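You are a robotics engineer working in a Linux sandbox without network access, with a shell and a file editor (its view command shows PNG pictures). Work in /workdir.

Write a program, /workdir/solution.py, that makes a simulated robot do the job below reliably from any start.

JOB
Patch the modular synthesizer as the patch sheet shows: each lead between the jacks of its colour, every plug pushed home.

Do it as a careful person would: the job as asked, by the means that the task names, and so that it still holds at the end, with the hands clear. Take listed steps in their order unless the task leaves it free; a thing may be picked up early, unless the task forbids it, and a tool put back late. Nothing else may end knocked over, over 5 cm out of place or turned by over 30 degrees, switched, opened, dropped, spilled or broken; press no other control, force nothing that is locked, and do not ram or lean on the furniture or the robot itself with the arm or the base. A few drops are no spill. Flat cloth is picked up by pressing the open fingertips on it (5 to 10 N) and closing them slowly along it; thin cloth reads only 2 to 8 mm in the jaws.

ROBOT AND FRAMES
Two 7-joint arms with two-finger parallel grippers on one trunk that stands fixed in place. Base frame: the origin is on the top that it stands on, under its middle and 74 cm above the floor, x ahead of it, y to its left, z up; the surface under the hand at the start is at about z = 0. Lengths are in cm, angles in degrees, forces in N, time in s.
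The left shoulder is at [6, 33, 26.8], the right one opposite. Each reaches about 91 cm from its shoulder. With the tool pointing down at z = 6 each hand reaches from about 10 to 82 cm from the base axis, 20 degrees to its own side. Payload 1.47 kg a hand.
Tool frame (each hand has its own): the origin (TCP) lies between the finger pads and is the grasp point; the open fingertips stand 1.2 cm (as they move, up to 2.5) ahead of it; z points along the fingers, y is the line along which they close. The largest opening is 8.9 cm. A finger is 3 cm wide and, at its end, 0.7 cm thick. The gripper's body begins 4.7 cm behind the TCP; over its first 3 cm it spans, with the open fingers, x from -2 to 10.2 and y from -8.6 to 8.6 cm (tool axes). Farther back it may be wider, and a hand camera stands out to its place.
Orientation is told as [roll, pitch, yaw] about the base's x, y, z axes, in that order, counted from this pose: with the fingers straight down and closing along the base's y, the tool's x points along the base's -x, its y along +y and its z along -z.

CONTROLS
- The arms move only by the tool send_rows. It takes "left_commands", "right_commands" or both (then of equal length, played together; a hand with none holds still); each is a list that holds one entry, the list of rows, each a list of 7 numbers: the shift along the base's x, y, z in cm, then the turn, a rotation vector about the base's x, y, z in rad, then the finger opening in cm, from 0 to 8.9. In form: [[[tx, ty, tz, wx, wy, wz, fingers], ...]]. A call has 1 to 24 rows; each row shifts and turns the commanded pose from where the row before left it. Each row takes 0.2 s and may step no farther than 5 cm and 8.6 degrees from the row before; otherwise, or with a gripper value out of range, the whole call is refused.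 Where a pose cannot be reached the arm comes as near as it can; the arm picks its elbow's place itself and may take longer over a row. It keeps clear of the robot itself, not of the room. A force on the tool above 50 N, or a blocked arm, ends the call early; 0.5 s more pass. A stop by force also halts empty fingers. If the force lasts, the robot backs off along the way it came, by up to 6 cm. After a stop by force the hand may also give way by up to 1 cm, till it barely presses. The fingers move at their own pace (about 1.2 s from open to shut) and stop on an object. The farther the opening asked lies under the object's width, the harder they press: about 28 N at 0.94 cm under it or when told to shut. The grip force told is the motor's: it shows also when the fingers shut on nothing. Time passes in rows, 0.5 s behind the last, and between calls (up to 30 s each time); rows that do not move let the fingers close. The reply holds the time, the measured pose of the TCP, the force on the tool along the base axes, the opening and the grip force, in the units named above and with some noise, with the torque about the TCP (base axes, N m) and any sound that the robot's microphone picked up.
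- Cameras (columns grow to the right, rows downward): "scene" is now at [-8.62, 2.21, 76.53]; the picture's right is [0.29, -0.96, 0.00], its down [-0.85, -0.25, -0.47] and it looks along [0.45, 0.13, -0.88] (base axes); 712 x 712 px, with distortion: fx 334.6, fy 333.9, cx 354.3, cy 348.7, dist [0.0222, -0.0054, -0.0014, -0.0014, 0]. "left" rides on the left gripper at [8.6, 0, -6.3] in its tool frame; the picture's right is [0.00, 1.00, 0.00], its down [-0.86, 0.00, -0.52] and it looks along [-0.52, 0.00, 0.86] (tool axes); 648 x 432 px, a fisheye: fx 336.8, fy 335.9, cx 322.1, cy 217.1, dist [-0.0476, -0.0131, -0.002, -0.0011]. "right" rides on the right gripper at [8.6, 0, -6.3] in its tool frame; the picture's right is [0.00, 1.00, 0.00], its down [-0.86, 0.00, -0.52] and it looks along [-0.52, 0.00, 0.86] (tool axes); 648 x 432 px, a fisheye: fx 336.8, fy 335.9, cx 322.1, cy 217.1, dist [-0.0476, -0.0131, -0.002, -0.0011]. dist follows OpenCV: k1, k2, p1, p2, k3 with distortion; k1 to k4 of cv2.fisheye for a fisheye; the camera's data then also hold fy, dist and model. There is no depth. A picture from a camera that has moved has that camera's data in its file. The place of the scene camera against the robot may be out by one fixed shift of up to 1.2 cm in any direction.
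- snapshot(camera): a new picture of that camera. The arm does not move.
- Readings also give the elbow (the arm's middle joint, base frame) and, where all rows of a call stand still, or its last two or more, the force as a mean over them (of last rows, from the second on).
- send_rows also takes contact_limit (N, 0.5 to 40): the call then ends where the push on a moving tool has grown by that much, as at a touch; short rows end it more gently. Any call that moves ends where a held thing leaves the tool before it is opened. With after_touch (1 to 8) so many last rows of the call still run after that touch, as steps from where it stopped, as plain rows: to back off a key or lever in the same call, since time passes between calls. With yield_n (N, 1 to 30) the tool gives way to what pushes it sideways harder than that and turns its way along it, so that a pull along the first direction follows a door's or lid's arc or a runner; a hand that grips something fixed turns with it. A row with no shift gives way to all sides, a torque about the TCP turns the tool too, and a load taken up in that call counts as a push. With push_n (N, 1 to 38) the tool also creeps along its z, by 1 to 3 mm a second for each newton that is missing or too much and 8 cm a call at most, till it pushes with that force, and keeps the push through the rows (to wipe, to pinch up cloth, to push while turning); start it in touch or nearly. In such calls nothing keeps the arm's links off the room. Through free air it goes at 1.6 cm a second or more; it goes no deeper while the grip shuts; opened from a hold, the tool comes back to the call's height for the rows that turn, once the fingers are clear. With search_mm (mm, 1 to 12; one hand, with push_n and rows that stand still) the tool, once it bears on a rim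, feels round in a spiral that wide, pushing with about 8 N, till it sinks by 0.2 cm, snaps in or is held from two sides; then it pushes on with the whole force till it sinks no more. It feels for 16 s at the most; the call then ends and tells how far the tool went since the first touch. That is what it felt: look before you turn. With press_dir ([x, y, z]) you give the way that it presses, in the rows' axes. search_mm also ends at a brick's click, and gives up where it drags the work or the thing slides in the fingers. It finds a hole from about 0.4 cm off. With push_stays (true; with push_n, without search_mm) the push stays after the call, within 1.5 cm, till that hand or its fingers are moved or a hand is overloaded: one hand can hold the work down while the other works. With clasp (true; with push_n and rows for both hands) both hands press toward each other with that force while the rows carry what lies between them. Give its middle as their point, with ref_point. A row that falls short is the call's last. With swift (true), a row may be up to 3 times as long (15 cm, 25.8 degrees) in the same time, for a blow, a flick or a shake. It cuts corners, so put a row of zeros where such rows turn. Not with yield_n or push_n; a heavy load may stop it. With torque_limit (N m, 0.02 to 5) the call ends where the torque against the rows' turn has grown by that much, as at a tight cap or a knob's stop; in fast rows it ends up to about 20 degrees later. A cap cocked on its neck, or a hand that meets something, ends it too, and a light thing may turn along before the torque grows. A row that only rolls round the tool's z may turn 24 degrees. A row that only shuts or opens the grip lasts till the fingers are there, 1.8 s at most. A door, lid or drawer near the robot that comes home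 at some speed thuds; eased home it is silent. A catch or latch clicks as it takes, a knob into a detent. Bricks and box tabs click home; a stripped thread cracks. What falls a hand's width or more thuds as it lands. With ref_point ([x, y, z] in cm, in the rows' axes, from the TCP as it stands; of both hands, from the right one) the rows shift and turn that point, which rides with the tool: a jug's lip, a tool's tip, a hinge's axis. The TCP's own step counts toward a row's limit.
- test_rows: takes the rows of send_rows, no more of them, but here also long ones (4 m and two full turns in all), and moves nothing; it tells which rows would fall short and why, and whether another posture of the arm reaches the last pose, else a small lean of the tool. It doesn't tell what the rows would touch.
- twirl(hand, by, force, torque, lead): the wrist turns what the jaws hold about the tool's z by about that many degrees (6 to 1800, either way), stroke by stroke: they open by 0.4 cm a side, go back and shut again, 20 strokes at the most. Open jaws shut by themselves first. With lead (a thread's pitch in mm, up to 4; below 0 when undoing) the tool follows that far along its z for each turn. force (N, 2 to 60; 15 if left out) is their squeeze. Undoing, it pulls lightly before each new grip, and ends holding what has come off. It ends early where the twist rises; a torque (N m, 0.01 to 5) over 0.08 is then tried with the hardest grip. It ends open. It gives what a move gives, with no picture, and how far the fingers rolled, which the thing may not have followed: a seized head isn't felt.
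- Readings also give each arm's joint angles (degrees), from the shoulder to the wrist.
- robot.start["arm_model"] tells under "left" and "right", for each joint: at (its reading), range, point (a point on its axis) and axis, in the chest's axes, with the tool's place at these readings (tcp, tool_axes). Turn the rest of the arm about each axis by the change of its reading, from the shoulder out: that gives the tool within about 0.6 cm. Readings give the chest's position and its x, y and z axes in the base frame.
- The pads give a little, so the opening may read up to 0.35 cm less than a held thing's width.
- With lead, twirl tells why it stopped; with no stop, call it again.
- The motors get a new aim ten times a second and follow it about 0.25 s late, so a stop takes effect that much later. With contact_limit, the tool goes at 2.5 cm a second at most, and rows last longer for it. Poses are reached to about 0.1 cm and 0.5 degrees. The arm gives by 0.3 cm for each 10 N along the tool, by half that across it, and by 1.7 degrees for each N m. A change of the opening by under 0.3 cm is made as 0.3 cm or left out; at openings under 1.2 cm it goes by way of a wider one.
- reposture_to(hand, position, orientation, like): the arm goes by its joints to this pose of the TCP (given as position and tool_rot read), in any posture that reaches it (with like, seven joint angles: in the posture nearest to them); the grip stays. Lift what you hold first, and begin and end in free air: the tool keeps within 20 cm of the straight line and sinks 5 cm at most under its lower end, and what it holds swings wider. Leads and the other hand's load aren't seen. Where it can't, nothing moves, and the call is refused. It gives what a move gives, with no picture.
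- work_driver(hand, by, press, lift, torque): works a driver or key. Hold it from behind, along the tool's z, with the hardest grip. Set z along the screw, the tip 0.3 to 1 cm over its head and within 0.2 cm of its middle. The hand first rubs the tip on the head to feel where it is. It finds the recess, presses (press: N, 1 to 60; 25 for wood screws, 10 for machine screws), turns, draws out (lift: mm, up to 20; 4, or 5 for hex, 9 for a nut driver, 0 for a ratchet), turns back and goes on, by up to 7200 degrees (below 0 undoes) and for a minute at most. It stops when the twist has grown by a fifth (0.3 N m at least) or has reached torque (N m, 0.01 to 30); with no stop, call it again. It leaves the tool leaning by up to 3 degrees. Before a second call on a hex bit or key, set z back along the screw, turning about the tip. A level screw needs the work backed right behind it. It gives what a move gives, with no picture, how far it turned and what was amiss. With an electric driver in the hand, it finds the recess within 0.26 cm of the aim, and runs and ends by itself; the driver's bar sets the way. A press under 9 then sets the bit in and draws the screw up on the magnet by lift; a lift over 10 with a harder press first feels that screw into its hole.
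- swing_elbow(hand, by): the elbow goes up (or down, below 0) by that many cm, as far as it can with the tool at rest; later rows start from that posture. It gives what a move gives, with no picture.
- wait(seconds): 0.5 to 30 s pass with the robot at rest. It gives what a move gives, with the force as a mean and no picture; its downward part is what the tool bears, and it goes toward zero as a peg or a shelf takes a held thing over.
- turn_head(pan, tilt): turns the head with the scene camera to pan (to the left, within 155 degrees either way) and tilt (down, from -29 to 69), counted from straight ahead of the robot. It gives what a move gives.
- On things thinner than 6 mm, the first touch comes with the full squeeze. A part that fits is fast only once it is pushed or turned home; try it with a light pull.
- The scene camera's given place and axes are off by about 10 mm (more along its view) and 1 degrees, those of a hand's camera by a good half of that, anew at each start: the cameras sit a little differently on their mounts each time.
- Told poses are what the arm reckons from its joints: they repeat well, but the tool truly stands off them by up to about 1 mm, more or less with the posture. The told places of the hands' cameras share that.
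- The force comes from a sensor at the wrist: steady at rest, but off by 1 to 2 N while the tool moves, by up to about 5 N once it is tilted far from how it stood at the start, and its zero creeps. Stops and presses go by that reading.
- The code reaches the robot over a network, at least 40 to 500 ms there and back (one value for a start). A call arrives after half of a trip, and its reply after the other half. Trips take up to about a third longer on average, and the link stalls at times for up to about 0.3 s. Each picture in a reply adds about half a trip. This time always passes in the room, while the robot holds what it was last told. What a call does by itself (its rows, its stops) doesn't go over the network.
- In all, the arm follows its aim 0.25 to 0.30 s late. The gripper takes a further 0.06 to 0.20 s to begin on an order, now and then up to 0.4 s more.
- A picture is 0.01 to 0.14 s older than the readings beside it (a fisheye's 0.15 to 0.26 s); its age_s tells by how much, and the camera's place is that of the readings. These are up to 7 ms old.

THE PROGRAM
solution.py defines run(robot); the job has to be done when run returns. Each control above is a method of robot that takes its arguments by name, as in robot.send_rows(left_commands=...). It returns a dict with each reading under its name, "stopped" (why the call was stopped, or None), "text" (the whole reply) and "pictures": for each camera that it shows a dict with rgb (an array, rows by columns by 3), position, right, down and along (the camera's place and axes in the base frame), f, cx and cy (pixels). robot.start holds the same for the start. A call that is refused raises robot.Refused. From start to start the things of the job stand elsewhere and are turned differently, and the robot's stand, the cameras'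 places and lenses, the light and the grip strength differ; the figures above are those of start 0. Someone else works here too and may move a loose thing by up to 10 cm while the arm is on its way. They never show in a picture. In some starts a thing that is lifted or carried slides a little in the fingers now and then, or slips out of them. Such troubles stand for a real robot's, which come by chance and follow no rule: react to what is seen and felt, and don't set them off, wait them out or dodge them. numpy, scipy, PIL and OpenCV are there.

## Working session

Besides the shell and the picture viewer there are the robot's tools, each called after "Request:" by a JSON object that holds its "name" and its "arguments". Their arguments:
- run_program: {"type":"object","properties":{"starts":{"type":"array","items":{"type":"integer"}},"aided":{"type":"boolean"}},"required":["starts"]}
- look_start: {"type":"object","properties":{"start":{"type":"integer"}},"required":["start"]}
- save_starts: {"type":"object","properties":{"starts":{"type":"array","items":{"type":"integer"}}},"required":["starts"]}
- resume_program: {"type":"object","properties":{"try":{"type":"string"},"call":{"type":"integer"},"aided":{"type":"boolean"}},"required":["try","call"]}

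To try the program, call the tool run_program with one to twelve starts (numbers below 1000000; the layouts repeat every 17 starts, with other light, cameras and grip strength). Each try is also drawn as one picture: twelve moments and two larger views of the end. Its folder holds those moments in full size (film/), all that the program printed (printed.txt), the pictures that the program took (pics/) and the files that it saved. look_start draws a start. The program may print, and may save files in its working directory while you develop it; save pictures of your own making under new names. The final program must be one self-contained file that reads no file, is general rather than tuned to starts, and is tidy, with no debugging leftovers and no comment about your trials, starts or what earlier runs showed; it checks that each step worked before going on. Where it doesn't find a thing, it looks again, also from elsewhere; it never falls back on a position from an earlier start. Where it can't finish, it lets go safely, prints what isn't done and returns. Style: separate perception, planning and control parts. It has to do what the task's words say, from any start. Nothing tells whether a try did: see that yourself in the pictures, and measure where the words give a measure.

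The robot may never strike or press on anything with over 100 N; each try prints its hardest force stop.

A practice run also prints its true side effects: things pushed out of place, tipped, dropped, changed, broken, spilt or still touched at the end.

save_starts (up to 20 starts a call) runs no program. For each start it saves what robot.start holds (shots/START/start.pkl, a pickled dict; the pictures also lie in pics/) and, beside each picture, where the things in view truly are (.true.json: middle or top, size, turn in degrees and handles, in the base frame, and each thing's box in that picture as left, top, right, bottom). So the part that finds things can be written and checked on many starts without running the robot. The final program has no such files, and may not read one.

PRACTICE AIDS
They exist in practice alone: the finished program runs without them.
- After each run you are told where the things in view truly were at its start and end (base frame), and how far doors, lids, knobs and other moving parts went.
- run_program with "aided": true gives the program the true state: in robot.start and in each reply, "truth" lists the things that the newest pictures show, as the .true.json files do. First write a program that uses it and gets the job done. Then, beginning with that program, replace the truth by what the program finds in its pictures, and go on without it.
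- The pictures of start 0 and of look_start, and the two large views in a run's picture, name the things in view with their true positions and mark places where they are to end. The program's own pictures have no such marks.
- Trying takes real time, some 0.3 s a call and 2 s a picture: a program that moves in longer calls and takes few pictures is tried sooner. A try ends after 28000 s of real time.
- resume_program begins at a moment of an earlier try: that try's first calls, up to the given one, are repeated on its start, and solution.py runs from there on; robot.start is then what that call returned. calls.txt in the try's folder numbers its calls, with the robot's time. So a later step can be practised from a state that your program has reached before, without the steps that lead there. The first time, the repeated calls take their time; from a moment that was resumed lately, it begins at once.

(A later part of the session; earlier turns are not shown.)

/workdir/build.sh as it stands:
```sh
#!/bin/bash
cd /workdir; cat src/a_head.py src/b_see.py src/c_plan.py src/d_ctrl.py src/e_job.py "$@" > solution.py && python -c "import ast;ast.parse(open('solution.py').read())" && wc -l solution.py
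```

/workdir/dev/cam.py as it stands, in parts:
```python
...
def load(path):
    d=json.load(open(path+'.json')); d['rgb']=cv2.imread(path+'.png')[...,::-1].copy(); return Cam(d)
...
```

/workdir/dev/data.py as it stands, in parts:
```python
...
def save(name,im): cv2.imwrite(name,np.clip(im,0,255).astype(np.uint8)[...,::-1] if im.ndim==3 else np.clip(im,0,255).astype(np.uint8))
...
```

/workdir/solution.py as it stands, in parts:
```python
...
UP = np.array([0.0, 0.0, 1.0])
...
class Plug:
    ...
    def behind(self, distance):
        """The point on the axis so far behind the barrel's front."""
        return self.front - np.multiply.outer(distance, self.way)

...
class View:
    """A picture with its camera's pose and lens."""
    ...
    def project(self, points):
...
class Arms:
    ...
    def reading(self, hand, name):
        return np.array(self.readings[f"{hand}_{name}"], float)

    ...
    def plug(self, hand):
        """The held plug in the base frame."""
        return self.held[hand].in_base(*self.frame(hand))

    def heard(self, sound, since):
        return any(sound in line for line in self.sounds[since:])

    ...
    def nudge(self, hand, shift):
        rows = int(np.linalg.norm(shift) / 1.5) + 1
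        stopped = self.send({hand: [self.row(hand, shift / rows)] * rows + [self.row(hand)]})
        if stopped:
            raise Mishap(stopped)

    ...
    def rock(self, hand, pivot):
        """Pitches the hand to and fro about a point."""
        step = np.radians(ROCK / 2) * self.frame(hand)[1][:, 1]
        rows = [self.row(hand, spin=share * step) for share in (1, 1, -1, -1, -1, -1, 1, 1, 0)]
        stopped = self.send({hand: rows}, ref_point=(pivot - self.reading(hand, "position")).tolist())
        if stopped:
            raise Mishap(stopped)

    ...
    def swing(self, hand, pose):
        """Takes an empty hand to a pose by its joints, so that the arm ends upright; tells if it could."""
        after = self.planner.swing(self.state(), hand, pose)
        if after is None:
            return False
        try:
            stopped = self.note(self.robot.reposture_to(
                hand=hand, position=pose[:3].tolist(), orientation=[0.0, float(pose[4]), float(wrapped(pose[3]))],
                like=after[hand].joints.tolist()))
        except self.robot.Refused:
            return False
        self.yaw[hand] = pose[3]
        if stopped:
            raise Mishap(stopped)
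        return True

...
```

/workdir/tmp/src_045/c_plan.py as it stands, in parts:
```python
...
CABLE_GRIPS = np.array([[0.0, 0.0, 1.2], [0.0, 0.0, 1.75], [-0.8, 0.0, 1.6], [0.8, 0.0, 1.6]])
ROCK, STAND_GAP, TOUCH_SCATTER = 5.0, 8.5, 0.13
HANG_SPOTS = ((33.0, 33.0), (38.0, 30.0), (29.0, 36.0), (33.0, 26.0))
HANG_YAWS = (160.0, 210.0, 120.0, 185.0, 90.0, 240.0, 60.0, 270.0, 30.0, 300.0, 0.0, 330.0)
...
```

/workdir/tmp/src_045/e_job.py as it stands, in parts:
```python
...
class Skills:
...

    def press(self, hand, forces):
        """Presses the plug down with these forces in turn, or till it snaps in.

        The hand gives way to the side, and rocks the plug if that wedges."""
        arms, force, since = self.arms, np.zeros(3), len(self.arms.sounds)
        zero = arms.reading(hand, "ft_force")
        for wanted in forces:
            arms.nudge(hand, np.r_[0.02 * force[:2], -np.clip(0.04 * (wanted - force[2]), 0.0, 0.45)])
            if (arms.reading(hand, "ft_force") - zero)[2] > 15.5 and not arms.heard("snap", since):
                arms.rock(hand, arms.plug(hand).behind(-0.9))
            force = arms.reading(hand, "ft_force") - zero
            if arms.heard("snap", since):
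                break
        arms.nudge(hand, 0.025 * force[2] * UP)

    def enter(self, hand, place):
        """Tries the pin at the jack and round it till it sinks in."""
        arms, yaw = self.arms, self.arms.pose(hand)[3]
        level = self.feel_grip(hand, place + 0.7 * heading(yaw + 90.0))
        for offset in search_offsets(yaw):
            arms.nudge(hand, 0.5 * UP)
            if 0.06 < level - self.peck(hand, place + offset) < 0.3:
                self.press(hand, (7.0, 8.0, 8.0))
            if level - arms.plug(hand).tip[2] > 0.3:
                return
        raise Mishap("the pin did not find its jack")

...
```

```bash
cd /workdir; cat > tmp/seat.py <<'E'
import pickle,glob,numpy as np,collections
rows=[]
for run in sorted(glob.glob('/workdir/runs/03[0-6]_*')+glob.glob('/workdir/runs/04[0134]_*')):
    try: log=pickle.load(open(run+'/log.pkl','rb')); notes=pickle.load(open(run+'/notes.pkl','rb'))
    except Exception: continue
    for n in notes:
        if n['name']!='press' or 'error' in n: continue
        h=n['args'][1]; sn=[i for i in range(n['n0']+1,n['n1']+1) if 'heard: snap' in log[i][2].get('text','')]
        if not sn: continue
        z0=log[n['n0']][2][h+'_ft_force'][2]; F=log[n['n1']-1][2][h+'_ft_force'][2]; p=np.array(log[n['n1']][2][h+'_position'])
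        free=log[n['n1']+1][2].get(h+'_ft_force',[0,0,0])[2]
        ins=[x for x in notes if x['name']=='insert' and x['n0']<=n['n0']<x['n1']][0]; c=ins['args'][2]
        T=None
        for i in range(ins['n1'],min(len(log),ins['n1']+40)):
            if log[i][0]=='snapshot':
                T=[t for t in log[i][2].get('truth') or [] if t['name']==c+' plug' and np.linalg.norm(np.array(t['centre'])-p)<4.5 and t['centre'][2]<7]
                if T: break
        if T: rows.append((F-z0,F-free,z0-free,sum(T[0]['foot_top_z'])/2,len(n['args'][2]),n['n1']-n['n0']))
r=np.array(rows); print(len(r), 'in enter:',(r[:,4]==3).sum(),'residual at start',np.percentile(r[:,2],[0,10,50,90,100]).round(1))
for col,name in((0,'relative'),(1,'absolute')):
    print(name)
    for a,b in zip(range(-6,30,3),range(-3,33,3)):
        m=(r[:,col]>=a)&(r[:,col]<b)
        if m.any(): print('  ',a,b,dict(sorted(collections.Counter(r[m,3].round(2).tolist()).items())))
E
python tmp/seat.py
```

```text
70 in enter: 0 residual at start [-4.1 -3.   0.1  2.9  4.7]
relative
   3 6 {6.35: 3, 6.4: 1, 6.45: 1}
   6 9 {6.35: 13, 6.4: 2, 6.45: 3, 6.55: 1}
   9 12 {6.35: 27, 6.4: 1, 6.45: 8, 6.5: 2}
   12 15 {6.35: 5, 6.4: 1}
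   15 18 {6.35: 2}
absolute
   3 6 {6.4: 1, 6.45: 2}
   6 9 {6.35: 9, 6.4: 4, 6.45: 8, 6.5: 2, 6.55: 1}
   9 12 {6.35: 33, 6.45: 2}
   12 15 {6.35: 7}
   15 18 {6.35: 1}
```

```bash
cd /workdir; python - <<'E'
p='src/e_job.py'; s=open(p).read()
a=s.index('    def press(self, hand, forces):'); b=s.index('    def enter(self, hand, place):')
s=s[:a]+'''    def press(self, hand, forces):
        """Presses the plug down with these forces in turn till it snaps in, and then on to the jack's bottom.

        The hand gives way to the side, and rocks the plug if that wedges."""
        arms, since = self.arms, len(self.arms.sounds)
        zero = arms.reading(hand, "ft_force")

        def load():
            return arms.reading(hand, "ft_force") - zero

        def push(wanted):
            arms.nudge(hand, np.r_[0.02 * load()[:2], -np.clip(0.04 * (wanted - load()[2]), 0.0, 0.45)])

        for force in forces:
            push(force)
            if load()[2] > 15.5 and not arms.heard("snap", since):
                arms.rock(hand, arms.plug(hand).behind(-0.9))
            if arms.heard("snap", since):
                break
        for _ in range(3):
            if arms.heard("snap", since) and load()[2] < SEATING_FORCE:
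                push(SEATING_FORCE + 3.0)
        arms.nudge(hand, 0.025 * load()[2] * UP)

'''+s[b:]
open(p,'w').write(s)
p='src/c_plan.py'; s=open(p).read()
s=s.replace('ROCK, STAND_GAP, TOUCH_SCATTER = 5.0, 8.5, 0.13\n','ROCK, STAND_GAP, TOUCH_SCATTER, SEATING_FORCE = 5.0, 8.5, 0.13, 13.0\n')
open(p,'w').write(s)
E
./build.sh; diff tmp/solution_045.py solution.py; awk 'length>120' solution.py | wc -l; OMP_NUM_THREADS=1 timeout 100 python dev/plansim.py 0 2 9 | cut -c1-150
```

```text
1997 solution.py
960c960
< ROCK, STAND_GAP, TOUCH_SCATTER = 5.0, 8.5, 0.13
---
> ROCK, STAND_GAP, TOUCH_SCATTER, SEATING_FORCE = 5.0, 8.5, 0.13, 13.0
1768c1768
<         """Presses the plug down with these forces in turn, or till it snaps in.
---
>         """Presses the plug down with these forces in turn till it snaps in, and then on to the jack's bottom.
1771c1771
<         arms, force, since = self.arms, np.zeros(3), len(self.arms.sounds)
---
>         arms, since = self.arms, len(self.arms.sounds)
1773,1775c1773,1782
<         for wanted in forces:
<             arms.nudge(hand, np.r_[0.02 * force[:2], -np.clip(0.04 * (wanted - force[2]), 0.0, 0.45)])
<             if (arms.reading(hand, "ft_force") - zero)[2] > 15.5 and not arms.heard("snap", since):
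---
> 
>         def load():
>             return arms.reading(hand, "ft_force") - zero
> 
>         def push(wanted):
>             arms.nudge(hand, np.r_[0.02 * load()[:2], -np.clip(0.04 * (wanted - load()[2]), 0.0, 0.45)])
> 
>         for force in forces:
>             push(force)
>             if load()[2] > 15.5 and not arms.heard("snap", since):
1777d1783
<             force = arms.reading(hand, "ft_force") - zero
1780c1786,1789
<         arms.nudge(hand, 0.025 * force[2] * UP)
---
>         for _ in range(3):
>             if arms.heard("snap", since) and load()[2] < SEATING_FORCE:
>                 push(SEATING_FORCE + 3.0)
>         arms.nudge(hand, 0.025 * load()[2] * UP)
0
0 [23.6 21.5] -6  ok 10 t 485 swings 2 cpu 9.5
2 [17.5 31.6] 4  ok 10 t 490 swings 0 cpu 9.2
9 [30.7 26.6] 1  ok 10 t 483 swings 1 cpu 8.7
```

Request:
{"name": "run_program", "arguments": {"starts": [1887,3775,5663,7551,9439,11327,13215,15103,16992,18898,37787,56675], "aided": false}}

```text
start 1887: the program ran to its end; ended at 700 s after 343 calls; force stops 0; side effects: none; picture: runs/049_start1887/film.png
truly, at the start (base frame, cm): red patch lead middle [30.4, 55.4, 0.8]; red plug middle [20.7, 57.5, 1.1], turned -90.0 degrees; red plug middle [20.7, 53.5, 1.1], turned -90.0 degrees; yellow patch lead middle [30.4, 47.5, 0.8]; yellow plug middle [20.7, 49.5, 1.1], turned -90.0 degrees; yellow plug middle [20.7, 45.5, 1.1], turned -90.0 degrees; green patch lead middle [29.2, -3.7, 0.8]; green plug middle [19.4, -1.9, 1.1], turned -89.0 degrees; green plug middle [19.5, -5.9, 1.1], turned -89.0 degrees; blue patch lead middle [29.3, -11.7, 0.8]; blue plug middle [19.6, -9.9, 1.1], turned -89.0 degrees; blue plug middle [19.7, -13.9, 1.1], turned -89.0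 degrees; purple patch lead middle [29.5, -19.6, 0.8]; purple plug middle [19.8, -17.9, 1.1], turned -89.0 degrees; purple plug middle [19.9, -21.9, 1.1], turned -89.0 degrees; teal t-shirt middle [32.3, 73.2, 4.8], its own corners (two of the hem, then the upper outer ends) [[33.1, 63.8, 0.7], [30.4, 74.2, 0.6], [45.2, 65.1, 1.6], [26.3, 66.3, 0.5]], the middle of its top edge [35.5, 84.2, 0.9], 12% lying open
truly, at the end (base frame, cm): red patch lead middle [25.9, 32.8, 12.8]; red plug middle [22.1, 25.2, 6.4], turned -14.0 degrees; red plug middle [25.8, 36.4, 6.4], turned 105.0 degrees; yellow patch lead middle [20.1, 27.0, 9.3]; yellow plug middle [21.8, 36.3, 6.4], turned 106.0 degrees; yellow plug middle [26.3, 19.7, 6.4], turned -80.0 degrees; green patch lead middle [21.8, 21.1, 10.4]; green plug middle [26.1, 25.3, 6.4], turned -96.0 degrees; green plug middle [26.4, 14.2, 6.4], turned 76.0 degrees; blue patch lead middle [20.7, 13.2, 7.0]; blue plug middle [26.6, 8.7, 6.4], turned 76.0 degrees; blue plug middle [22.3, 19.6, 6.4], turned -174.0 degrees; purple patch lead middle [19.2, 11.1, 6.3]; purple plug middle [22.6, 8.5, 6.4], turned 77.0 degrees; purple plug middle [22.4, 14.1, 6.4], turned -175.0 degrees; teal t-shirt middle [32.3, 73.2, 4.8], its own corners (two of the hem, then the upper outer ends) [[33.1, 63.8, 0.7], [30.4, 74.2, 0.6], [45.2, 65.1, 1.6], [26.3, 66.3, 0.5]], the middle of its top edge [35.5, 84.2, 0.9], 12% lying open

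start 3775: the program ran to its end; ended at 821 s after 375 calls; force stops 0; side effects: none; picture: runs/049_start3775/film.png
truly, at the start (base frame, cm): red patch lead middle [26.5, 65.7, 0.8]; red plug middle [16.7, 67.4, 1.1], turned -88.0 degrees; red plug middle [16.8, 63.4, 1.1], turned -88.0 degrees; yellow patch lead middle [26.8, 57.8, 0.8]; yellow plug middle [17.0, 59.4, 1.1], turned -88.0 degrees; yellow plug middle [17.1, 55.4, 1.1], turned -88.0 degrees; green patch lead middle [24.5, 6.0, 0.8]; green plug middle [14.6, 7.5, 1.1], turned -87.0 degrees; green plug middle [14.8, 3.5, 1.1], turned -87.0 degrees; blue patch lead middle [24.8, -1.9, 0.8]; blue plug middle [15.0, -0.5, 1.1], turned -87.0 degrees; blue plug middle [15.3, -4.5, 1.1], turned -87.0 degrees; purple patch lead middle [25.3, -9.9, 0.8]; purple plug middle [15.5, -8.5, 1.1], turned -87.0 degrees; purple plug middle [15.7, -12.4, 1.1], turned -87.0 degrees; teal t-shirt middle [27.3, 83.2, 4.8], its own corners (two of the hem, then the upper outer ends) [[28.1, 73.8, 0.7], [25.4, 84.2, 0.6], [40.2, 75.1, 1.6], [21.3, 76.3, 0.5]], the middle of its top edge [30.5, 94.2, 0.9], 12% lying open
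truly, at the end (base frame, cm): red patch lead middle [16.3, 43.3, 7.7]; red plug middle [17.5, 35.7, 6.4], turned -32.0 degrees; red plug middle [22.1, 46.5, 6.4], turned 104.0 degrees; yellow patch lead middle [18.4, 40.0, 11.1]; yellow plug middle [18.1, 46.8, 6.4], turned 114.0 degrees; yellow plug middle [21.2, 29.9, 6.4], turned -95.0 degrees; green patch lead middle [21.8, 27.7, 12.9]; green plug middle [21.5, 35.5, 6.4], turned -108.0 degrees; green plug middle [20.9, 24.4, 6.4], turned 85.0 degrees; blue patch lead middle [14.9, 23.8, 7.3]; blue plug middle [20.6, 18.8, 6.4], turned 78.0 degrees; blue plug middle [17.2, 30.1, 6.4], turned -174.0 degrees; purple patch lead middle [13.2, 21.3, 6.6]; purple plug middle [16.6, 19.0, 6.4], turned 82.0 degrees; purple plug middle [16.9, 24.6, 6.4], turned -176.0 degrees; teal t-shirt middle [27.3, 83.2, 4.8], its own corners (two of the hem, then the upper outer ends) [[28.1, 73.8, 0.7], [25.4, 84.2, 0.6], [40.2, 75.1, 1.6], [21.3, 76.3, 0.5]], the middle of its top edge [30.5, 94.2, 0.9], 12% lying open
Mishap: stopped in row 16 (left hand): the force on the tool changed by as much as was asked; the commanded pose now lies on the row's line, as far along as the tool got

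start 5663: the program ran to its end; ended at 729 s after 362 calls; force stops 0; side effects: none; picture: runs/049_start5663/film.png
truly, at the start (base frame, cm): red patch lead middle [25.4, 65.5, 0.8]; red plug middle [15.6, 67.5, 1.1], turned -90.0 degrees; red plug middle [15.6, 63.5, 1.1], turned -90.0 degrees; yellow patch lead middle [25.4, 57.5, 0.8]; yellow plug middle [15.6, 59.5, 1.1], turned -90.0 degrees; yellow plug middle [15.6, 55.5, 1.1], turned -90.0 degrees; green patch lead middle [22.5, 6.6, 0.8]; green plug middle [12.7, 8.2, 1.1], turned -87.0 degrees; green plug middle [12.9, 4.2, 1.1], turned -87.0 degrees; blue patch lead middle [22.9, -1.4, 0.8]; blue plug middle [13.1, 0.2, 1.1], turned -87.0 degrees; blue plug middle [13.3, -3.8, 1.1], turned -87.0 degrees; purple patch lead middle [23.3, -9.3, 0.8]; purple plug middle [13.5, -7.8, 1.1], turned -87.0 degrees; purple plug middle [13.6, -11.8, 1.1], turned -87.0 degrees; orange polishing cloth middle [26.1, -28.4, 1.7], its own corners [[19.7, -22.3, 0.1], [17.1, -29.9, 0.6], [34.2, -30.6, 0.1], [30.6, -19.4, 0.1]], 26% lying open
truly, at the end (base frame, cm): red patch lead middle [14.0, 42.6, 8.3]; red plug middle [16.3, 36.0, 6.4], turned -24.0 degrees; red plug middle [20.1, 47.2, 6.4], turned 114.0 degrees; yellow patch lead middle [16.1, 39.2, 7.5]; yellow plug middle [16.1, 47.1, 6.4], turned 109.0 degrees; yellow plug middle [20.4, 30.5, 6.4], turned -95.0 degrees; green patch lead middle [21.1, 29.3, 12.9]; green plug middle [20.3, 36.1, 6.4], turned -115.0 degrees; green plug middle [20.5, 25.0, 6.4], turned 77.0 degrees; blue patch lead middle [14.5, 24.0, 7.3]; blue plug middle [20.6, 19.4, 6.4], turned 77.0 degrees; blue plug middle [16.4, 30.5, 6.4], turned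 -174.0 degrees; purple patch lead middle [13.0, 21.4, 6.5]; purple plug middle [16.6, 19.4, 6.4], turned 79.0 degrees; purple plug middle [16.5, 24.9, 6.4], turned -176.0 degrees; teal t-shirt middle [27.2, 83.2, 4.8], its own corners (two of the hem, then the upper outer ends) [[28.1, 73.8, 0.7], [25.3, 84.2, 0.6], [40.2, 75.1, 1.6], [21.3, 76.3, 0.5]], the middle of its top edge [30.5, 94.2, 0.9], 12% lying open

start 7551: the program ran to its end; ended at 660 s after 326 calls; force stops 0; side effects: none; picture: runs/049_start7551/film.png
truly, at the start (base frame, cm): red patch lead middle [37.6, 60.9, 0.8]; red plug middle [27.8, 62.5, 1.1], turned -87.0 degrees; red plug middle [28.0, 58.5, 1.1], turned -87.0 degrees; yellow patch lead middle [38.0, 53.0, 0.8]; yellow plug middle [28.2, 54.5, 1.1], turned -87.0 degrees; yellow plug middle [28.3, 50.5, 1.1], turned -87.0 degrees; green patch lead middle [35.4, 1.5, 0.8]; green plug middle [25.6, 3.5, 1.1], turned -90.0 degrees; green plug middle [25.6, -0.5, 1.1], turned -90.0 degrees; blue patch lead middle [35.4, -6.5, 0.8]; blue plug middle [25.6, -4.5, 1.1], turned -90.0 degrees; blue plug middle [25.6, -8.5, 1.1], turned -90.0 degrees; purple patch lead middle [35.4, -14.5, 0.8]; purple plug middle [25.6, -12.5, 1.1], turned -90.0 degrees; purple plug middle [25.6, -16.5, 1.1], turned -90.0 degrees; wide lead tray middle [33.0, -6.5, 0.5], turned -90.0 degrees
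truly, at the end (base frame, cm): red patch lead middle [24.0, 36.8, 8.6]; red plug middle [26.1, 30.0, 6.4], turned -26.0 degrees; red plug middle [30.8, 40.8, 6.4], turned 107.0 degrees; yellow patch lead middle [24.5, 31.8, 8.3]; yellow plug middle [26.8, 41.1, 6.4], turned 109.0 degrees; yellow plug middle [29.8, 24.2, 6.4], turned -93.0 degrees; green patch lead middle [24.9, 24.9, 8.7]; green plug middle [30.1, 29.7, 6.4], turned -103.0 degrees; green plug middle [29.5, 18.7, 6.4], turned 77.0 degrees; blue patch lead middle [23.6, 18.1, 7.1]; blue plug middle [29.1, 13.1, 6.4], turned 75.0 degrees; blue plug middle [25.8, 24.5, 6.4], turned -174.0 degrees; purple patch lead middle [21.9, 16.0, 6.4]; purple plug middle [25.1, 13.4, 6.4], turned 77.0 degrees; purple plug middle [25.5, 18.9, 6.4], turned -174.0 degrees; teal t-shirt middle [37.2, 78.2, 4.8], its own corners (two of the hem, then the upper outer ends) [[38.1, 68.8, 0.7], [35.3, 79.2, 0.6], [50.2, 70.1, 1.6], [31.3, 71.3, 0.5]], the middle of its top edge [40.5, 89.2, 0.9], 12% lying open

start 9439: the program ran to its end; ended at 690 s after 359 calls; force stops 0; side effects: none; picture: runs/049_start9439/film.png
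truly, at the start (base frame, cm): red patch lead middle [25.4, 55.5, 0.8]; red plug middle [15.7, 57.5, 1.1], turned -90.0 degrees; red plug middle [15.7, 53.5, 1.1], turned -90.0 degrees; yellow patch lead middle [25.4, 47.5, 0.8]; yellow plug middle [15.7, 49.5, 1.1], turned -90.0 degrees; yellow plug middle [15.7, 45.5, 1.1], turned -90.0 degrees; green patch lead middle [24.9, -3.3, 0.8]; green plug middle [15.1, -1.6, 1.1], turned -88.0 degrees; green plug middle [15.2, -5.6, 1.1], turned -88.0 degrees; blue patch lead middle [25.1, -11.3, 0.8]; blue plug middle [15.4, -9.6, 1.1], turned -88.0 degrees; blue plug middle [15.5, -13.6, 1.1], turned -88.0 degrees; purple patch lead middle [25.4, -19.3, 0.8]; purple plug middle [15.6, -17.6, 1.1], turned -88.0 degrees; purple plug middle [15.7, -21.6, 1.1], turned -88.0 degrees; teal t-shirt middle [27.3, 73.2, 4.8], its own corners (two of the hem, then the upper outer ends) [[28.1, 63.8, 0.7], [25.4, 74.2, 0.6], [40.2, 65.1, 1.6], [21.3, 66.3, 0.5]], the middle of its top edge [30.5, 84.2, 0.9], 12% lying open
truly, at the end (base frame, cm): red patch lead middle [23.1, 32.3, 13.5]; red plug middle [17.9, 25.5, 6.4], turned -15.0 degrees; red plug middle [22.6, 36.4, 6.4], turned 106.0 degrees; yellow patch lead middle [21.2, 26.1, 10.8]; yellow plug middle [18.6, 36.6, 6.4], turned 105.0 degrees; yellow plug middle [21.5, 19.7, 6.4], turned -77.0 degrees; green patch lead middle [16.7, 20.6, 8.9]; green plug middle [21.9, 25.3, 6.4], turned -100.0 degrees; green plug middle [21.1, 14.2, 6.4], turned 76.0 degrees; blue patch lead middle [15.3, 13.7, 7.1]; blue plug middle [20.7, 8.7, 6.4], turned 76.0 degrees; blue plug middle [17.5, 20.0, 6.4], turned -174.0 degrees; purple patch lead middle [13.6, 11.5, 6.4];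 purple plug middle [16.8, 8.9, 6.4], turned 77.0 degrees; purple plug middle [17.1, 14.5, 6.4], turned -175.0 degrees; teal t-shirt middle [27.3, 73.2, 4.8], its own corners (two of the hem, then the upper outer ends) [[28.1, 63.8, 0.7], [25.4, 74.2, 0.6], [40.2, 65.1, 1.6], [21.3, 66.3, 0.5]], the middle of its top edge [30.5, 84.2, 0.9], 12% lying open

start 11327: the program ran to its end; ended at 655 s after 363 calls; force stops 0; side effects: none; picture: runs/049_start11327/film.png
truly, at the start (base frame, cm): red patch lead middle [25.4, 60.5, 0.8]; red plug middle [15.7, 62.5, 1.1], turned -90.0 degrees; red plug middle [15.7, 58.5, 1.1], turned -90.0 degrees; yellow patch lead middle [25.4, 52.5, 0.8]; yellow plug middle [15.7, 54.5, 1.1], turned -90.0 degrees; yellow plug middle [15.7, 50.5, 1.1], turned -90.0 degrees; green patch lead middle [25.4, 1.5, 0.8]; green plug middle [15.7, 3.5, 1.1], turned -90.0 degrees; green plug middle [15.6, -0.5, 1.1], turned -90.0 degrees; blue patch lead middle [25.4, -6.5, 0.8]; blue plug middle [15.6, -4.5, 1.1], turned -90.0 degrees; blue plug middle [15.6, -8.5, 1.1], turned -90.0 degrees; purple patch lead middle [25.4, -14.5, 0.8]; purple plug middle [15.6, -12.5, 1.1], turned -90.0 degrees; purple plug middle [15.6, -16.5, 1.1], turned -90.0 degrees; wide lead tray middle [23.0, -6.5, 0.5], turned -90.0 degrees
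truly, at the end (base frame, cm): red patch lead middle [23.8, 37.0, 11.8]; red plug middle [18.4, 29.4, 6.4], turned -31.0 degrees; red plug middle [21.8, 40.7, 6.4], turned 106.0 degrees; yellow patch lead middle [21.2, 30.1, 11.2]; yellow plug middle [17.8, 40.5, 6.4], turned 107.0 degrees; yellow plug middle [22.6, 24.1, 6.4], turned -94.0 degrees; green patch lead middle [17.6, 24.7, 9.6]; green plug middle [22.4, 29.6, 6.4], turned -108.0 degrees; green plug middle [22.9, 18.5, 6.4], turned 78.0 degrees; blue patch lead middle [17.2, 17.4, 7.1]; blue plug middle [23.2, 13.0, 6.4], turned 76.0 degrees; blue plug middle [18.7, 23.9, 6.4], turned -170.0 degrees; purple patch lead middle [15.7, 15.2, 6.4]; purple plug middle [19.2, 12.8, 6.4], turned 92.0 degrees; purple plug middle [18.9, 18.3, 6.4], turned -175.0 degrees; teal t-shirt middle [27.3, 78.2, 4.8], its own corners (two of the hem, then the upper outer ends) [[28.1, 68.8, 0.7], [25.4, 79.2, 0.6], [40.2, 70.1, 1.6], [21.3, 71.3, 0.5]], the middle of its top edge [30.5, 89.2, 0.9], 12% lying open

start 13215: the program ran to its end; ended at 689 s after 363 calls; force stops 0; side effects: none; picture: runs/049_start13215/film.png
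truly, at the start (base frame, cm): red patch lead middle [27.0, 65.7, 0.8]; red plug middle [17.2, 67.4, 1.1], turned -88.0 degrees; red plug middle [17.3, 63.4, 1.1], turned -88.0 degrees; yellow patch lead middle [27.3, 57.8, 0.8]; yellow plug middle [17.5, 59.4, 1.1], turned -88.0 degrees; yellow plug middle [17.6, 55.4, 1.1], turned -88.0 degrees; green patch lead middle [25.4, 6.5, 0.8]; green plug middle [15.7, 8.5, 1.1], turned -90.0 degrees; green plug middle [15.7, 4.5, 1.1], turned -90.0 degrees; blue patch lead middle [25.4, -1.5, 0.8]; blue plug middle [15.6, 0.5, 1.1], turned -90.0 degrees; blue plug middle [15.6, -3.5, 1.1], turned -90.0 degrees; purple patch lead middle [25.4, -9.5, 0.8]; purple plug middle [15.6, -7.5, 1.1], turned -90.0 degrees; purple plug middle [15.6, -11.5, 1.1], turned -90.0 degrees; teal t-shirt middle [27.3, 83.2, 4.8], its own corners (two of the hem, then the upper outer ends) [[28.1, 73.8, 0.7], [25.4, 84.2, 0.6], [40.2, 75.1, 1.6], [21.3, 76.3, 0.5]], the middle of its top edge [30.5, 94.2, 0.9], 12% lying open
truly, at the end (base frame, cm): red patch lead middle [20.8, 41.2, 12.4]; red plug middle [16.9, 33.3, 6.4], turned -32.0 degrees; red plug middle [20.7, 44.5, 6.4], turned 108.0 degrees; yellow patch lead middle [17.9, 35.9, 9.2]; yellow plug middle [16.7, 44.4, 6.4], turned 107.0 degrees; yellow plug middle [21.1, 27.8, 6.4], turned -95.0 degrees; green patch lead middle [23.3, 26.1, 13.2]; green plug middle [20.9, 33.4, 6.4], turned -106.0 degrees; green plug middle [21.2, 22.3, 6.4], turned 76.0 degrees; blue patch lead middle [15.4, 21.4, 7.1]; blue plug middle [21.3, 16.8, 6.4], turned 77.0 degrees; blue plug middle [17.1, 27.8, 6.4], turned -171.0 degrees; purple patch lead middle [13.9, 19.2, 6.4]; purple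 plug middle [17.3, 16.7, 6.4], turned 77.0 degrees; purple plug middle [17.2, 22.2, 6.4], turned -175.0 degrees; teal t-shirt middle [27.3, 83.2, 4.8], its own corners (two of the hem, then the upper outer ends) [[28.1, 73.8, 0.7], [25.4, 84.2, 0.6], [40.2, 75.1, 1.6], [21.3, 76.3, 0.5]], the middle of its top edge [30.5, 94.2, 0.9], 12% lying open

start 15103: the program ran to its end; ended at 632 s after 361 calls; force stops 0; side effects: none; picture: runs/049_start15103/film.png
truly, at the start (base frame, cm): red patch lead middle [29.5, 60.7, 0.8]; red plug middle [19.7, 62.5, 1.1], turned -89.0 degrees; red plug middle [19.8, 58.5, 1.1], turned -89.0 degrees; yellow patch lead middle [29.7, 52.7, 0.8]; yellow plug middle [19.9, 54.5, 1.1], turned -89.0 degrees; yellow plug middle [20.0, 50.5, 1.1], turned -89.0 degrees; green patch lead middle [30.4, 1.5, 0.8]; green plug middle [20.6, 3.5, 1.1], turned -90.0 degrees; green plug middle [20.6, -0.5, 1.1], turned -90.0 degrees; blue patch lead middle [30.4, -6.5, 0.8]; blue plug middle [20.6, -4.5, 1.1], turned -90.0 degrees; blue plug middle [20.6, -8.5, 1.1], turned -90.0 degrees; purple patch lead middle [30.4, -14.5, 0.8]; purple plug middle [20.6, -12.5, 1.1], turned -90.0 degrees; purple plug middle [20.6, -16.5, 1.1], turned -90.0 degrees; teal t-shirt middle [32.2, 78.2, 4.8], its own corners (two of the hem, then the upper outer ends) [[33.1, 68.8, 0.7], [30.3, 79.2, 0.6], [45.2, 70.1, 1.6], [26.3, 71.3, 0.5]], the middle of its top edge [35.5, 89.2, 0.9], 12% lying open
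truly, at the end (base frame, cm): red patch lead middle [24.5, 37.6, 12.5]; red plug middle [20.8, 29.8, 6.4], turned -28.0 degrees; red plug middle [24.5, 41.0, 6.4], turned 111.0 degrees; yellow patch lead middle [18.9, 31.7, 9.4]; yellow plug middle [20.5, 40.9, 6.4], turned 106.0 degrees; yellow plug middle [25.0, 24.3, 6.4], turned -96.0 degrees; green patch lead middle [20.0, 25.1, 9.6]; green plug middle [24.8, 29.9, 6.4], turned -98.0 degrees; green plug middle [25.1, 18.8, 6.4], turned 77.0 degrees; blue patch lead middle [19.4, 17.9, 7.0]; blue plug middle [25.3, 13.2, 6.4], turned 73.0 degrees; blue plug middle [21.0, 24.2, 6.4], turned -174.0 degrees; purple patch lead middle [17.9, 15.6, 6.3]; purple plug middle [21.3, 13.1, 6.4], turned 77.0 degrees; purple plug middle [21.1, 18.7, 6.4], turned -175.0 degrees; teal t-shirt middle [32.2, 78.2, 4.8], its own corners (two of the hem, then the upper outer ends) [[33.1, 68.8, 0.7], [30.3, 79.2, 0.6], [45.2, 70.1, 1.6], [26.3, 71.3, 0.5]], the middle of its top edge [35.5, 89.2, 0.9], 12% lying open

start 16992: the program ran to its end; ended at 606 s after 322 calls; force stops 0; side effects: none; picture: runs/049_start16992/film.png
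truly, at the start (base frame, cm): red patch lead middle [35.4, 60.4, 0.8]; red plug middle [25.7, 62.5, 1.1], turned -90.0 degrees; red plug middle [25.7, 58.5, 1.1], turned -90.0 degrees; yellow patch lead middle [35.4, 52.5, 0.8]; yellow plug middle [25.7, 54.5, 1.1], turned -90.0 degrees; yellow plug middle [25.7, 50.5, 1.1], turned -90.0 degrees; green patch lead middle [35.5, -0.9, 0.8]; green plug middle [26.1, 2.4, 1.1], turned -98.0 degrees; green plug middle [25.5, -1.5, 1.1], turned -98.0 degrees; blue patch lead middle [34.3, -8.8, 0.8]; blue plug middle [25.0, -5.5, 1.1], turned -98.0 degrees; blue plug middle [24.4, -9.5, 1.1], turned -98.0 degrees; purple patch lead middle [33.2, -16.7, 0.8]; purple plug middle [23.9, -13.4, 1.1], turned -98.0 degrees; purple plug middle [23.3, -17.4, 1.1], turned -98.0 degrees; wide lead tray middle [32.0, -8.5, 0.5], turned -98.0 degrees
truly, at the end (base frame, cm): red patch lead middle [26.1, 36.3, 8.3]; red plug middle [27.8, 29.6, 6.4], turned -24.0 degrees; red plug middle [33.0, 40.2, 6.4], turned 106.0 degrees; yellow patch lead middle [26.5, 31.6, 7.9]; yellow plug middle [29.1, 40.7, 6.4], turned 106.0 degrees; yellow plug middle [31.2, 23.7, 6.4], turned -96.0 degrees; green patch lead middle [26.3, 24.6, 8.6]; green plug middle [31.8, 29.2, 6.4], turned -98.0 degrees; green plug middle [30.6, 18.2, 6.4], turned 75.0 degrees; blue patch lead middle [24.7, 17.8, 7.1]; blue plug middle [30.0, 12.6, 6.4], turned 76.0 degrees; blue plug middle [27.2, 24.1, 6.4], turned -174.0 degrees; purple patch lead middle [22.9, 15.7, 6.4]; purple plug middle [26.0, 13.1, 6.4], turned 78.0 degrees; purple plug middle [26.6, 18.6, 6.4], turned -176.0 degrees; teal t-shirt middle [37.3, 78.2, 4.8], its own corners (two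 of the hem, then the upper outer ends) [[38.1, 68.8, 0.7], [35.4, 79.2, 0.6], [50.2, 70.1, 1.6], [31.3, 71.3, 0.5]], the middle of its top edge [40.5, 89.2, 0.9], 12% lying open

start 18898: the program ran to its end; ended at 672 s after 331 calls; force stops 0; side effects: none; picture: runs/049_start18898/film.png
truly, at the start (base frame, cm): red patch lead middle [30.7, 65.6, 0.8]; red plug middle [20.9, 67.3, 1.1], turned -88.0 degrees; red plug middle [21.0, 63.3, 1.1], turned -88.0 degrees; yellow patch lead middle [30.9, 57.7, 0.8]; yellow plug middle [21.2, 59.3, 1.1], turned -88.0 degrees; yellow plug middle [21.3, 55.3, 1.1], turned -88.0 degrees; green patch lead middle [29.9, 5.4, 0.8]; green plug middle [20.2, 7.8, 1.1], turned -92.0 degrees; green plug middle [20.0, 3.8, 1.1], turned -92.0 degrees; blue patch lead middle [29.5, -2.6, 0.8]; blue plug middle [19.9, -0.2, 1.1], turned -92.0 degrees; blue plug middle [19.8, -4.2, 1.1], turned -92.0 degrees; purple patch lead middle [29.3, -10.5, 0.8]; purple plug middle [19.6, -8.2, 1.1], turned -92.0 degrees; purple plug middle [19.5, -12.2, 1.1], turned -92.0 degrees; patch sheet middle [54.9, 24.0, 13.3], turned -89.0 degrees
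truly, at the end (base frame, cm): red patch lead middle [20.9, 42.1, 8.7]; red plug middle [22.7, 35.2, 6.4], turned -29.0 degrees; red plug middle [28.0, 45.7, 6.4], turned 110.0 degrees; yellow patch lead middle [21.1, 37.0, 8.4]; yellow plug middle [24.0, 46.2, 6.4], turned 106.0 degrees; yellow plug middle [26.0, 29.2, 6.4], turned -96.0 degrees; green patch lead middle [21.2, 30.1, 8.8]; green plug middle [26.7, 34.7, 6.4], turned -101.0 degrees; green plug middle [25.3, 23.7, 6.4], turned 76.0 degrees; blue patch lead middle [19.5, 23.3, 7.2]; blue plug middle [24.7, 18.1, 6.4], turned 77.0 degrees; blue plug middle [22.0, 29.6, 6.4], turned -175.0 degrees; purple patch lead middle [17.6, 21.2, 6.4]; purple plug middle [20.7, 18.6, 6.4], turned 85.0 degrees; purple plug middle [21.4, 24.1, 6.4], turned -175.0 degrees; teal t-shirt middle [32.3, 83.2, 4.8], its own corners (two of the hem, then the upper outer ends) [[33.1, 73.8, 0.7], [30.4, 84.2, 0.6], [45.2, 75.1, 1.6], [26.3, 76.3, 0.5]], the middle of its top edge [35.5, 94.2, 0.9], 12% lying open

start 37787: the program ran to its end; ended at 836 s after 376 calls; force stops 0; side effects: none; picture: runs/049_start37787/film.png
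truly, at the start (base frame, cm): red patch lead middle [25.4, 60.5, 0.8]; red plug middle [15.7, 62.5, 1.1], turned -90.0 degrees; red plug middle [15.7, 58.5, 1.1], turned -90.0 degrees; yellow patch lead middle [25.4, 52.5, 0.8]; yellow plug middle [15.7, 54.5, 1.1], turned -90.0 degrees; yellow plug middle [15.7, 50.5, 1.1], turned -90.0 degrees; green patch lead middle [25.4, 1.5, 0.8]; green plug middle [15.7, 3.5, 1.1], turned -90.0 degrees; green plug middle [15.6, -0.5, 1.1], turned -90.0 degrees; blue patch lead middle [25.4, -6.5, 0.8]; blue plug middle [15.6, -4.5, 1.1], turned -90.0 degrees; blue plug middle [15.6, -8.5, 1.1], turned -90.0 degrees; purple patch lead middle [25.4, -14.5, 0.8]; purple plug middle [15.6, -12.5, 1.1], turned -90.0 degrees; purple plug middle [15.6, -16.5, 1.1], turned -90.0 degrees; teal t-shirt middle [27.3, 78.2, 4.8], its own corners (two of the hem, then the upper outer ends) [[28.1, 68.8, 0.7], [25.4, 79.2, 0.6], [40.2, 70.1, 1.6], [21.3, 71.3, 0.5]], the middle of its top edge [30.5, 89.2, 0.9], 12% lying open
truly, at the end (base frame, cm): red patch lead middle [22.5, 37.2, 12.9]; red plug middle [17.5, 30.2, 6.4], turned -28.0 degrees; red plug middle [21.1, 41.5, 6.4], turned 107.0 degrees; yellow patch lead middle [18.4, 32.8, 8.1]; yellow plug middle [17.1, 41.3, 6.4], turned 107.0 degrees; yellow plug middle [21.6, 24.8, 6.4], turned -97.0 degrees; green patch lead middle [23.5, 23.1, 13.0]; green plug middle [21.4, 30.3, 6.6], turned -108.0 degrees; green plug middle [21.8, 19.3, 6.4], turned 77.0 degrees; blue patch lead middle [16.1, 18.3, 7.0]; blue plug middle [22.0, 13.7, 6.4], turned 78.0 degrees; blue plug middle [17.6, 24.7, 6.4], turned -174.0 degrees; purple patch lead middle [14.6, 16.2, 6.3]; purple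 plug middle [18.0, 13.6, 6.4], turned 79.0 degrees; purple plug middle [17.8, 19.1, 6.4], turned -175.0 degrees; teal t-shirt middle [27.3, 78.2, 4.8], its own corners (two of the hem, then the upper outer ends) [[28.1, 68.8, 0.7], [25.4, 79.2, 0.6], [40.2, 70.1, 1.6], [21.3, 71.3, 0.5]], the middle of its top edge [30.5, 89.2, 0.9], 12% lying open

start 56675: the program ran to its end; ended at 695 s after 350 calls; force stops 0; side effects: none; picture: runs/049_start56675/film.png
truly, at the start (base frame, cm): red patch lead middle [30.4, 65.4, 0.8]; red plug middle [20.7, 67.5, 1.1], turned -90.0 degrees; red plug middle [20.7, 63.5, 1.1], turned -90.0 degrees; yellow patch lead middle [30.4, 57.5, 0.8]; yellow plug middle [20.7, 59.5, 1.1], turned -90.0 degrees; yellow plug middle [20.7, 55.5, 1.1], turned -90.0 degrees; green patch lead middle [30.4, 6.5, 0.8]; green plug middle [20.7, 8.5, 1.1], turned -90.0 degrees; green plug middle [20.7, 4.5, 1.1], turned -90.0 degrees; blue patch lead middle [30.4, -1.5, 0.8]; blue plug middle [20.6, 0.5, 1.1], turned -90.0 degrees; blue plug middle [20.6, -3.5, 1.1], turned -90.0 degrees; purple patch lead middle [30.4, -9.5, 0.8]; purple plug middle [20.6, -7.5, 1.1], turned -90.0 degrees; purple plug middle [20.6, -11.5, 1.1], turned -90.0 degrees; patch sheet middle [57.9, 24.1, 13.3], turned -89.0 degrees
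truly, at the end (base frame, cm): red patch lead middle [20.6, 40.7, 8.4]; red plug middle [22.8, 34.0, 6.4], turned -31.0 degrees; red plug middle [27.2, 44.9, 6.4], turned 109.0 degrees; yellow patch lead middle [21.3, 35.9, 8.0]; yellow plug middle [23.3, 45.1, 6.4], turned 106.0 degrees; yellow plug middle [26.6, 28.3, 6.4], turned -95.0 degrees; green patch lead middle [21.6, 29.0, 8.9]; green plug middle [26.8, 33.8, 6.4], turned -101.0 degrees; green plug middle [26.4, 22.7, 6.4], turned 76.0 degrees; blue patch lead middle [20.5, 22.0, 7.2]; blue plug middle [26.2, 17.2, 6.4], turned 77.0 degrees; blue plug middle [22.6, 28.4, 6.4], turned -174.0 degrees; purple patch lead middle [18.8, 19.9, 6.4]; purple plug middle [22.2, 17.4, 6.4], turned 77.0 degrees; purple plug middle [22.4, 22.9, 6.4], turned -175.0 degrees; teal t-shirt middle [32.3, 83.2, 4.8], its own corners (two of the hem, then the upper outer ends) [[33.1, 73.8, 0.7], [30.4, 84.2, 0.6], [45.2, 75.1, 1.6], [26.3, 76.3, 0.5]], the middle of its top edge [35.5, 94.2, 0.9], 12% lying open
```

```bash
cd /workdir; cp solution.py tmp/solution_049.py; cmp solution.py runs/049_start1887/solution.py && echo same-as-tested; for d in runs/049_*; do echo "$d: $(cat $d/printed.txt | tr '\n' '|' | cut -c1-120)"; done
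for s in 37787 3775; do echo == $s; tail -62 runs/049_start$s/calls.txt | awk '{printf "%s:%s:%s ", $1,$2,$4} END{print ""}' | sed 's/send_rows/S/g; s/snapshot/PIC/g; s/reposture_to/R/g' | fold -w 220; done
grep -n "open(\|truth\|pickle\|import " solution.py | grep -v "def \|opening" | head -20
cat > tmp/cmp66.py <<'E'
import sys,glob,json,importlib.util,numpy as np,cv2
from PIL import Image
sp=importlib.util.spec_from_file_location('s','/workdir/solution.py'); M=importlib.util.module_from_spec(sp); sp.loader.exec_module(M)
fs=sorted(glob.glob('runs/049_start37787/pics/*_left.png'))[-12:]; print(fs)
rows=[]
for k in range(3):
    row=[]
    for j in range(4):
        f=fs[4*k+j]; p=json.load(open(f[:-4]+'.json')); p['rgb']=np.array(Image.open(f).convert('RGB'))
        for a,b in (('f','fx'),):
            p.setdefault(a,p.get(b))
        try: v=M.View(p,np.ones(3))
        except Exception as e: print(p.keys()); raise
        c=v.project(np.array([21.4,30.3,6.6])); 
        A=np.array([[1/7,0,c[0]-28],[0,1/7,c[1]-28]]); im=cv2.warpAffine(p['rgb'],A,(392,392),flags=cv2.INTER_CUBIC|cv2.WARP_INVERSE_MAP)
        im=np.clip(im*1.4,0,255).astype(np.uint8)
        for y in range(0,392,56): im[y,::4]=255
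        row.append(im)
    rows.append(np.hstack(row))
Image.fromarray(np.vstack(rows)).save('tmp/cmp66.png')
E
python tmp/cmp66.py
```

```text
same-as-tested
runs/049_start11327: 
runs/049_start13215: 
runs/049_start15103: 
runs/049_start16992: 
runs/049_start1887: 
runs/049_start18898: 
runs/049_start3775: Mishap: stopped in row 16 (left hand): the force on the tool changed by as much as was asked; the commanded pose now lie
runs/049_start37787: 
runs/049_start5663: 
runs/049_start56675: 
runs/049_start7551: 
runs/049_start9439: 
== 37787
315:657.3:S 316:660.1:S 317:661.4:S 318:664.1:S 319:665.5:S 320:668.2:S 321:669.6:S 322:671.0:S 323:673.3:S 324:676.8:R 325:678.9:R 326:680.3:wait 327:680.7:PIC 328:683.1:R 329:684.5:wait 330:685.0:PIC 331:687.4:R 332:68
8.8:wait 333:689.3:PIC 334:691.5:R 335:692.9:wait 336:693.4:PIC 337:711.9:test_rows 338:714.5:S 339:716.7:S 340:718.7:S 341:726.8:S 342:730.6:S 343:732.7:S 344:738.8:S 345:741.8:R 346:743.1:wait 347:743.7:PIC 348:746.1:R
 349:747.5:wait 350:748.0:PIC 351:750.4:R 352:751.9:wait 353:752.3:PIC 354:754.5:R 355:756.0:wait 356:756.4:PIC 357:776.1:test_rows 358:779.0:S 359:781.2:S 360:783.1:S 361:790.6:S 362:792.8:S 363:799.2:S 364:801.2:R 365:
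802.6:wait 366:803.0:PIC 367:805.5:R 368:806.9:wait 369:807.4:PIC 370:809.8:R 371:811.2:wait 372:811.6:PIC 373:813.9:R 374:815.3:wait 375:815.7:PIC 376:835.5:R 
== 3775
314:650.0:S 315:651.4:S 316:652.7:S 317:654.0:S 318:655.4:S 319:656.7:S 320:658.1:S 321:659.6:S 322:661.6:S 323:664.0:S 324:667.7:R 325:670.1:R 326:671.6:wait 327:672.0:PIC 328:674.1:R 329:675.5:wait 330:676.0:PIC 331:67
8.5:R 332:679.9:wait 333:680.4:PIC 334:682.7:R 335:684.1:wait 336:684.6:PIC 337:702.0:test_rows 338:704.4:S 339:706.6:S 340:708.4:S 341:716.0:S 342:718.1:S 343:724.4:S 344:727.4:R 345:728.8:wait 346:729.3:PIC 347:731.7:R
 348:733.1:wait 349:733.5:PIC 350:736.1:R 351:737.6:wait 352:738.0:PIC 353:740.3:R 354:741.8:wait 355:742.2:PIC 356:761.6:test_rows 357:765.2:S 358:767.4:S 359:769.1:S 360:774.5:S 361:776.8:S 362:783.2:S 363:784.9:R 364:
786.5:wait 365:787.0:PIC 366:789.2:R 367:790.6:wait 368:791.1:PIC 369:793.6:R 370:795.1:wait 371:795.5:PIC 372:797.8:R 373:799.2:wait 374:799.6:PIC 375:821.2:R 
7:import contextlib
8:import itertools
10:import cv2
11:import numpy as np
12:from scipy.optimize import least_squares, minimize
13:from scipy.spatial.distance import cdist
14:from scipy.spatial.transform import Rotation
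['runs/049_start37787/pics/374_left.png', 'runs/049_start37787/pics/377_left.png', 'runs/049_start37787/pics/380_left.png', 'runs/049_start37787/pics/383_left.png', 'runs/049_start37787/pics/395_left.png', 'runs/049_start37787/pics/398_left.png', 'runs/049_start37787/pics/402_left.png', 'runs/049_start37787/pics/405_left.png', 'runs/049_start37787/pics/416_left.png', 'runs/049_start37787/pics/419_left.png', 'runs/049_start37787/pics/422_left.png', 'runs/049_start37787/pics/425_left.png']
```

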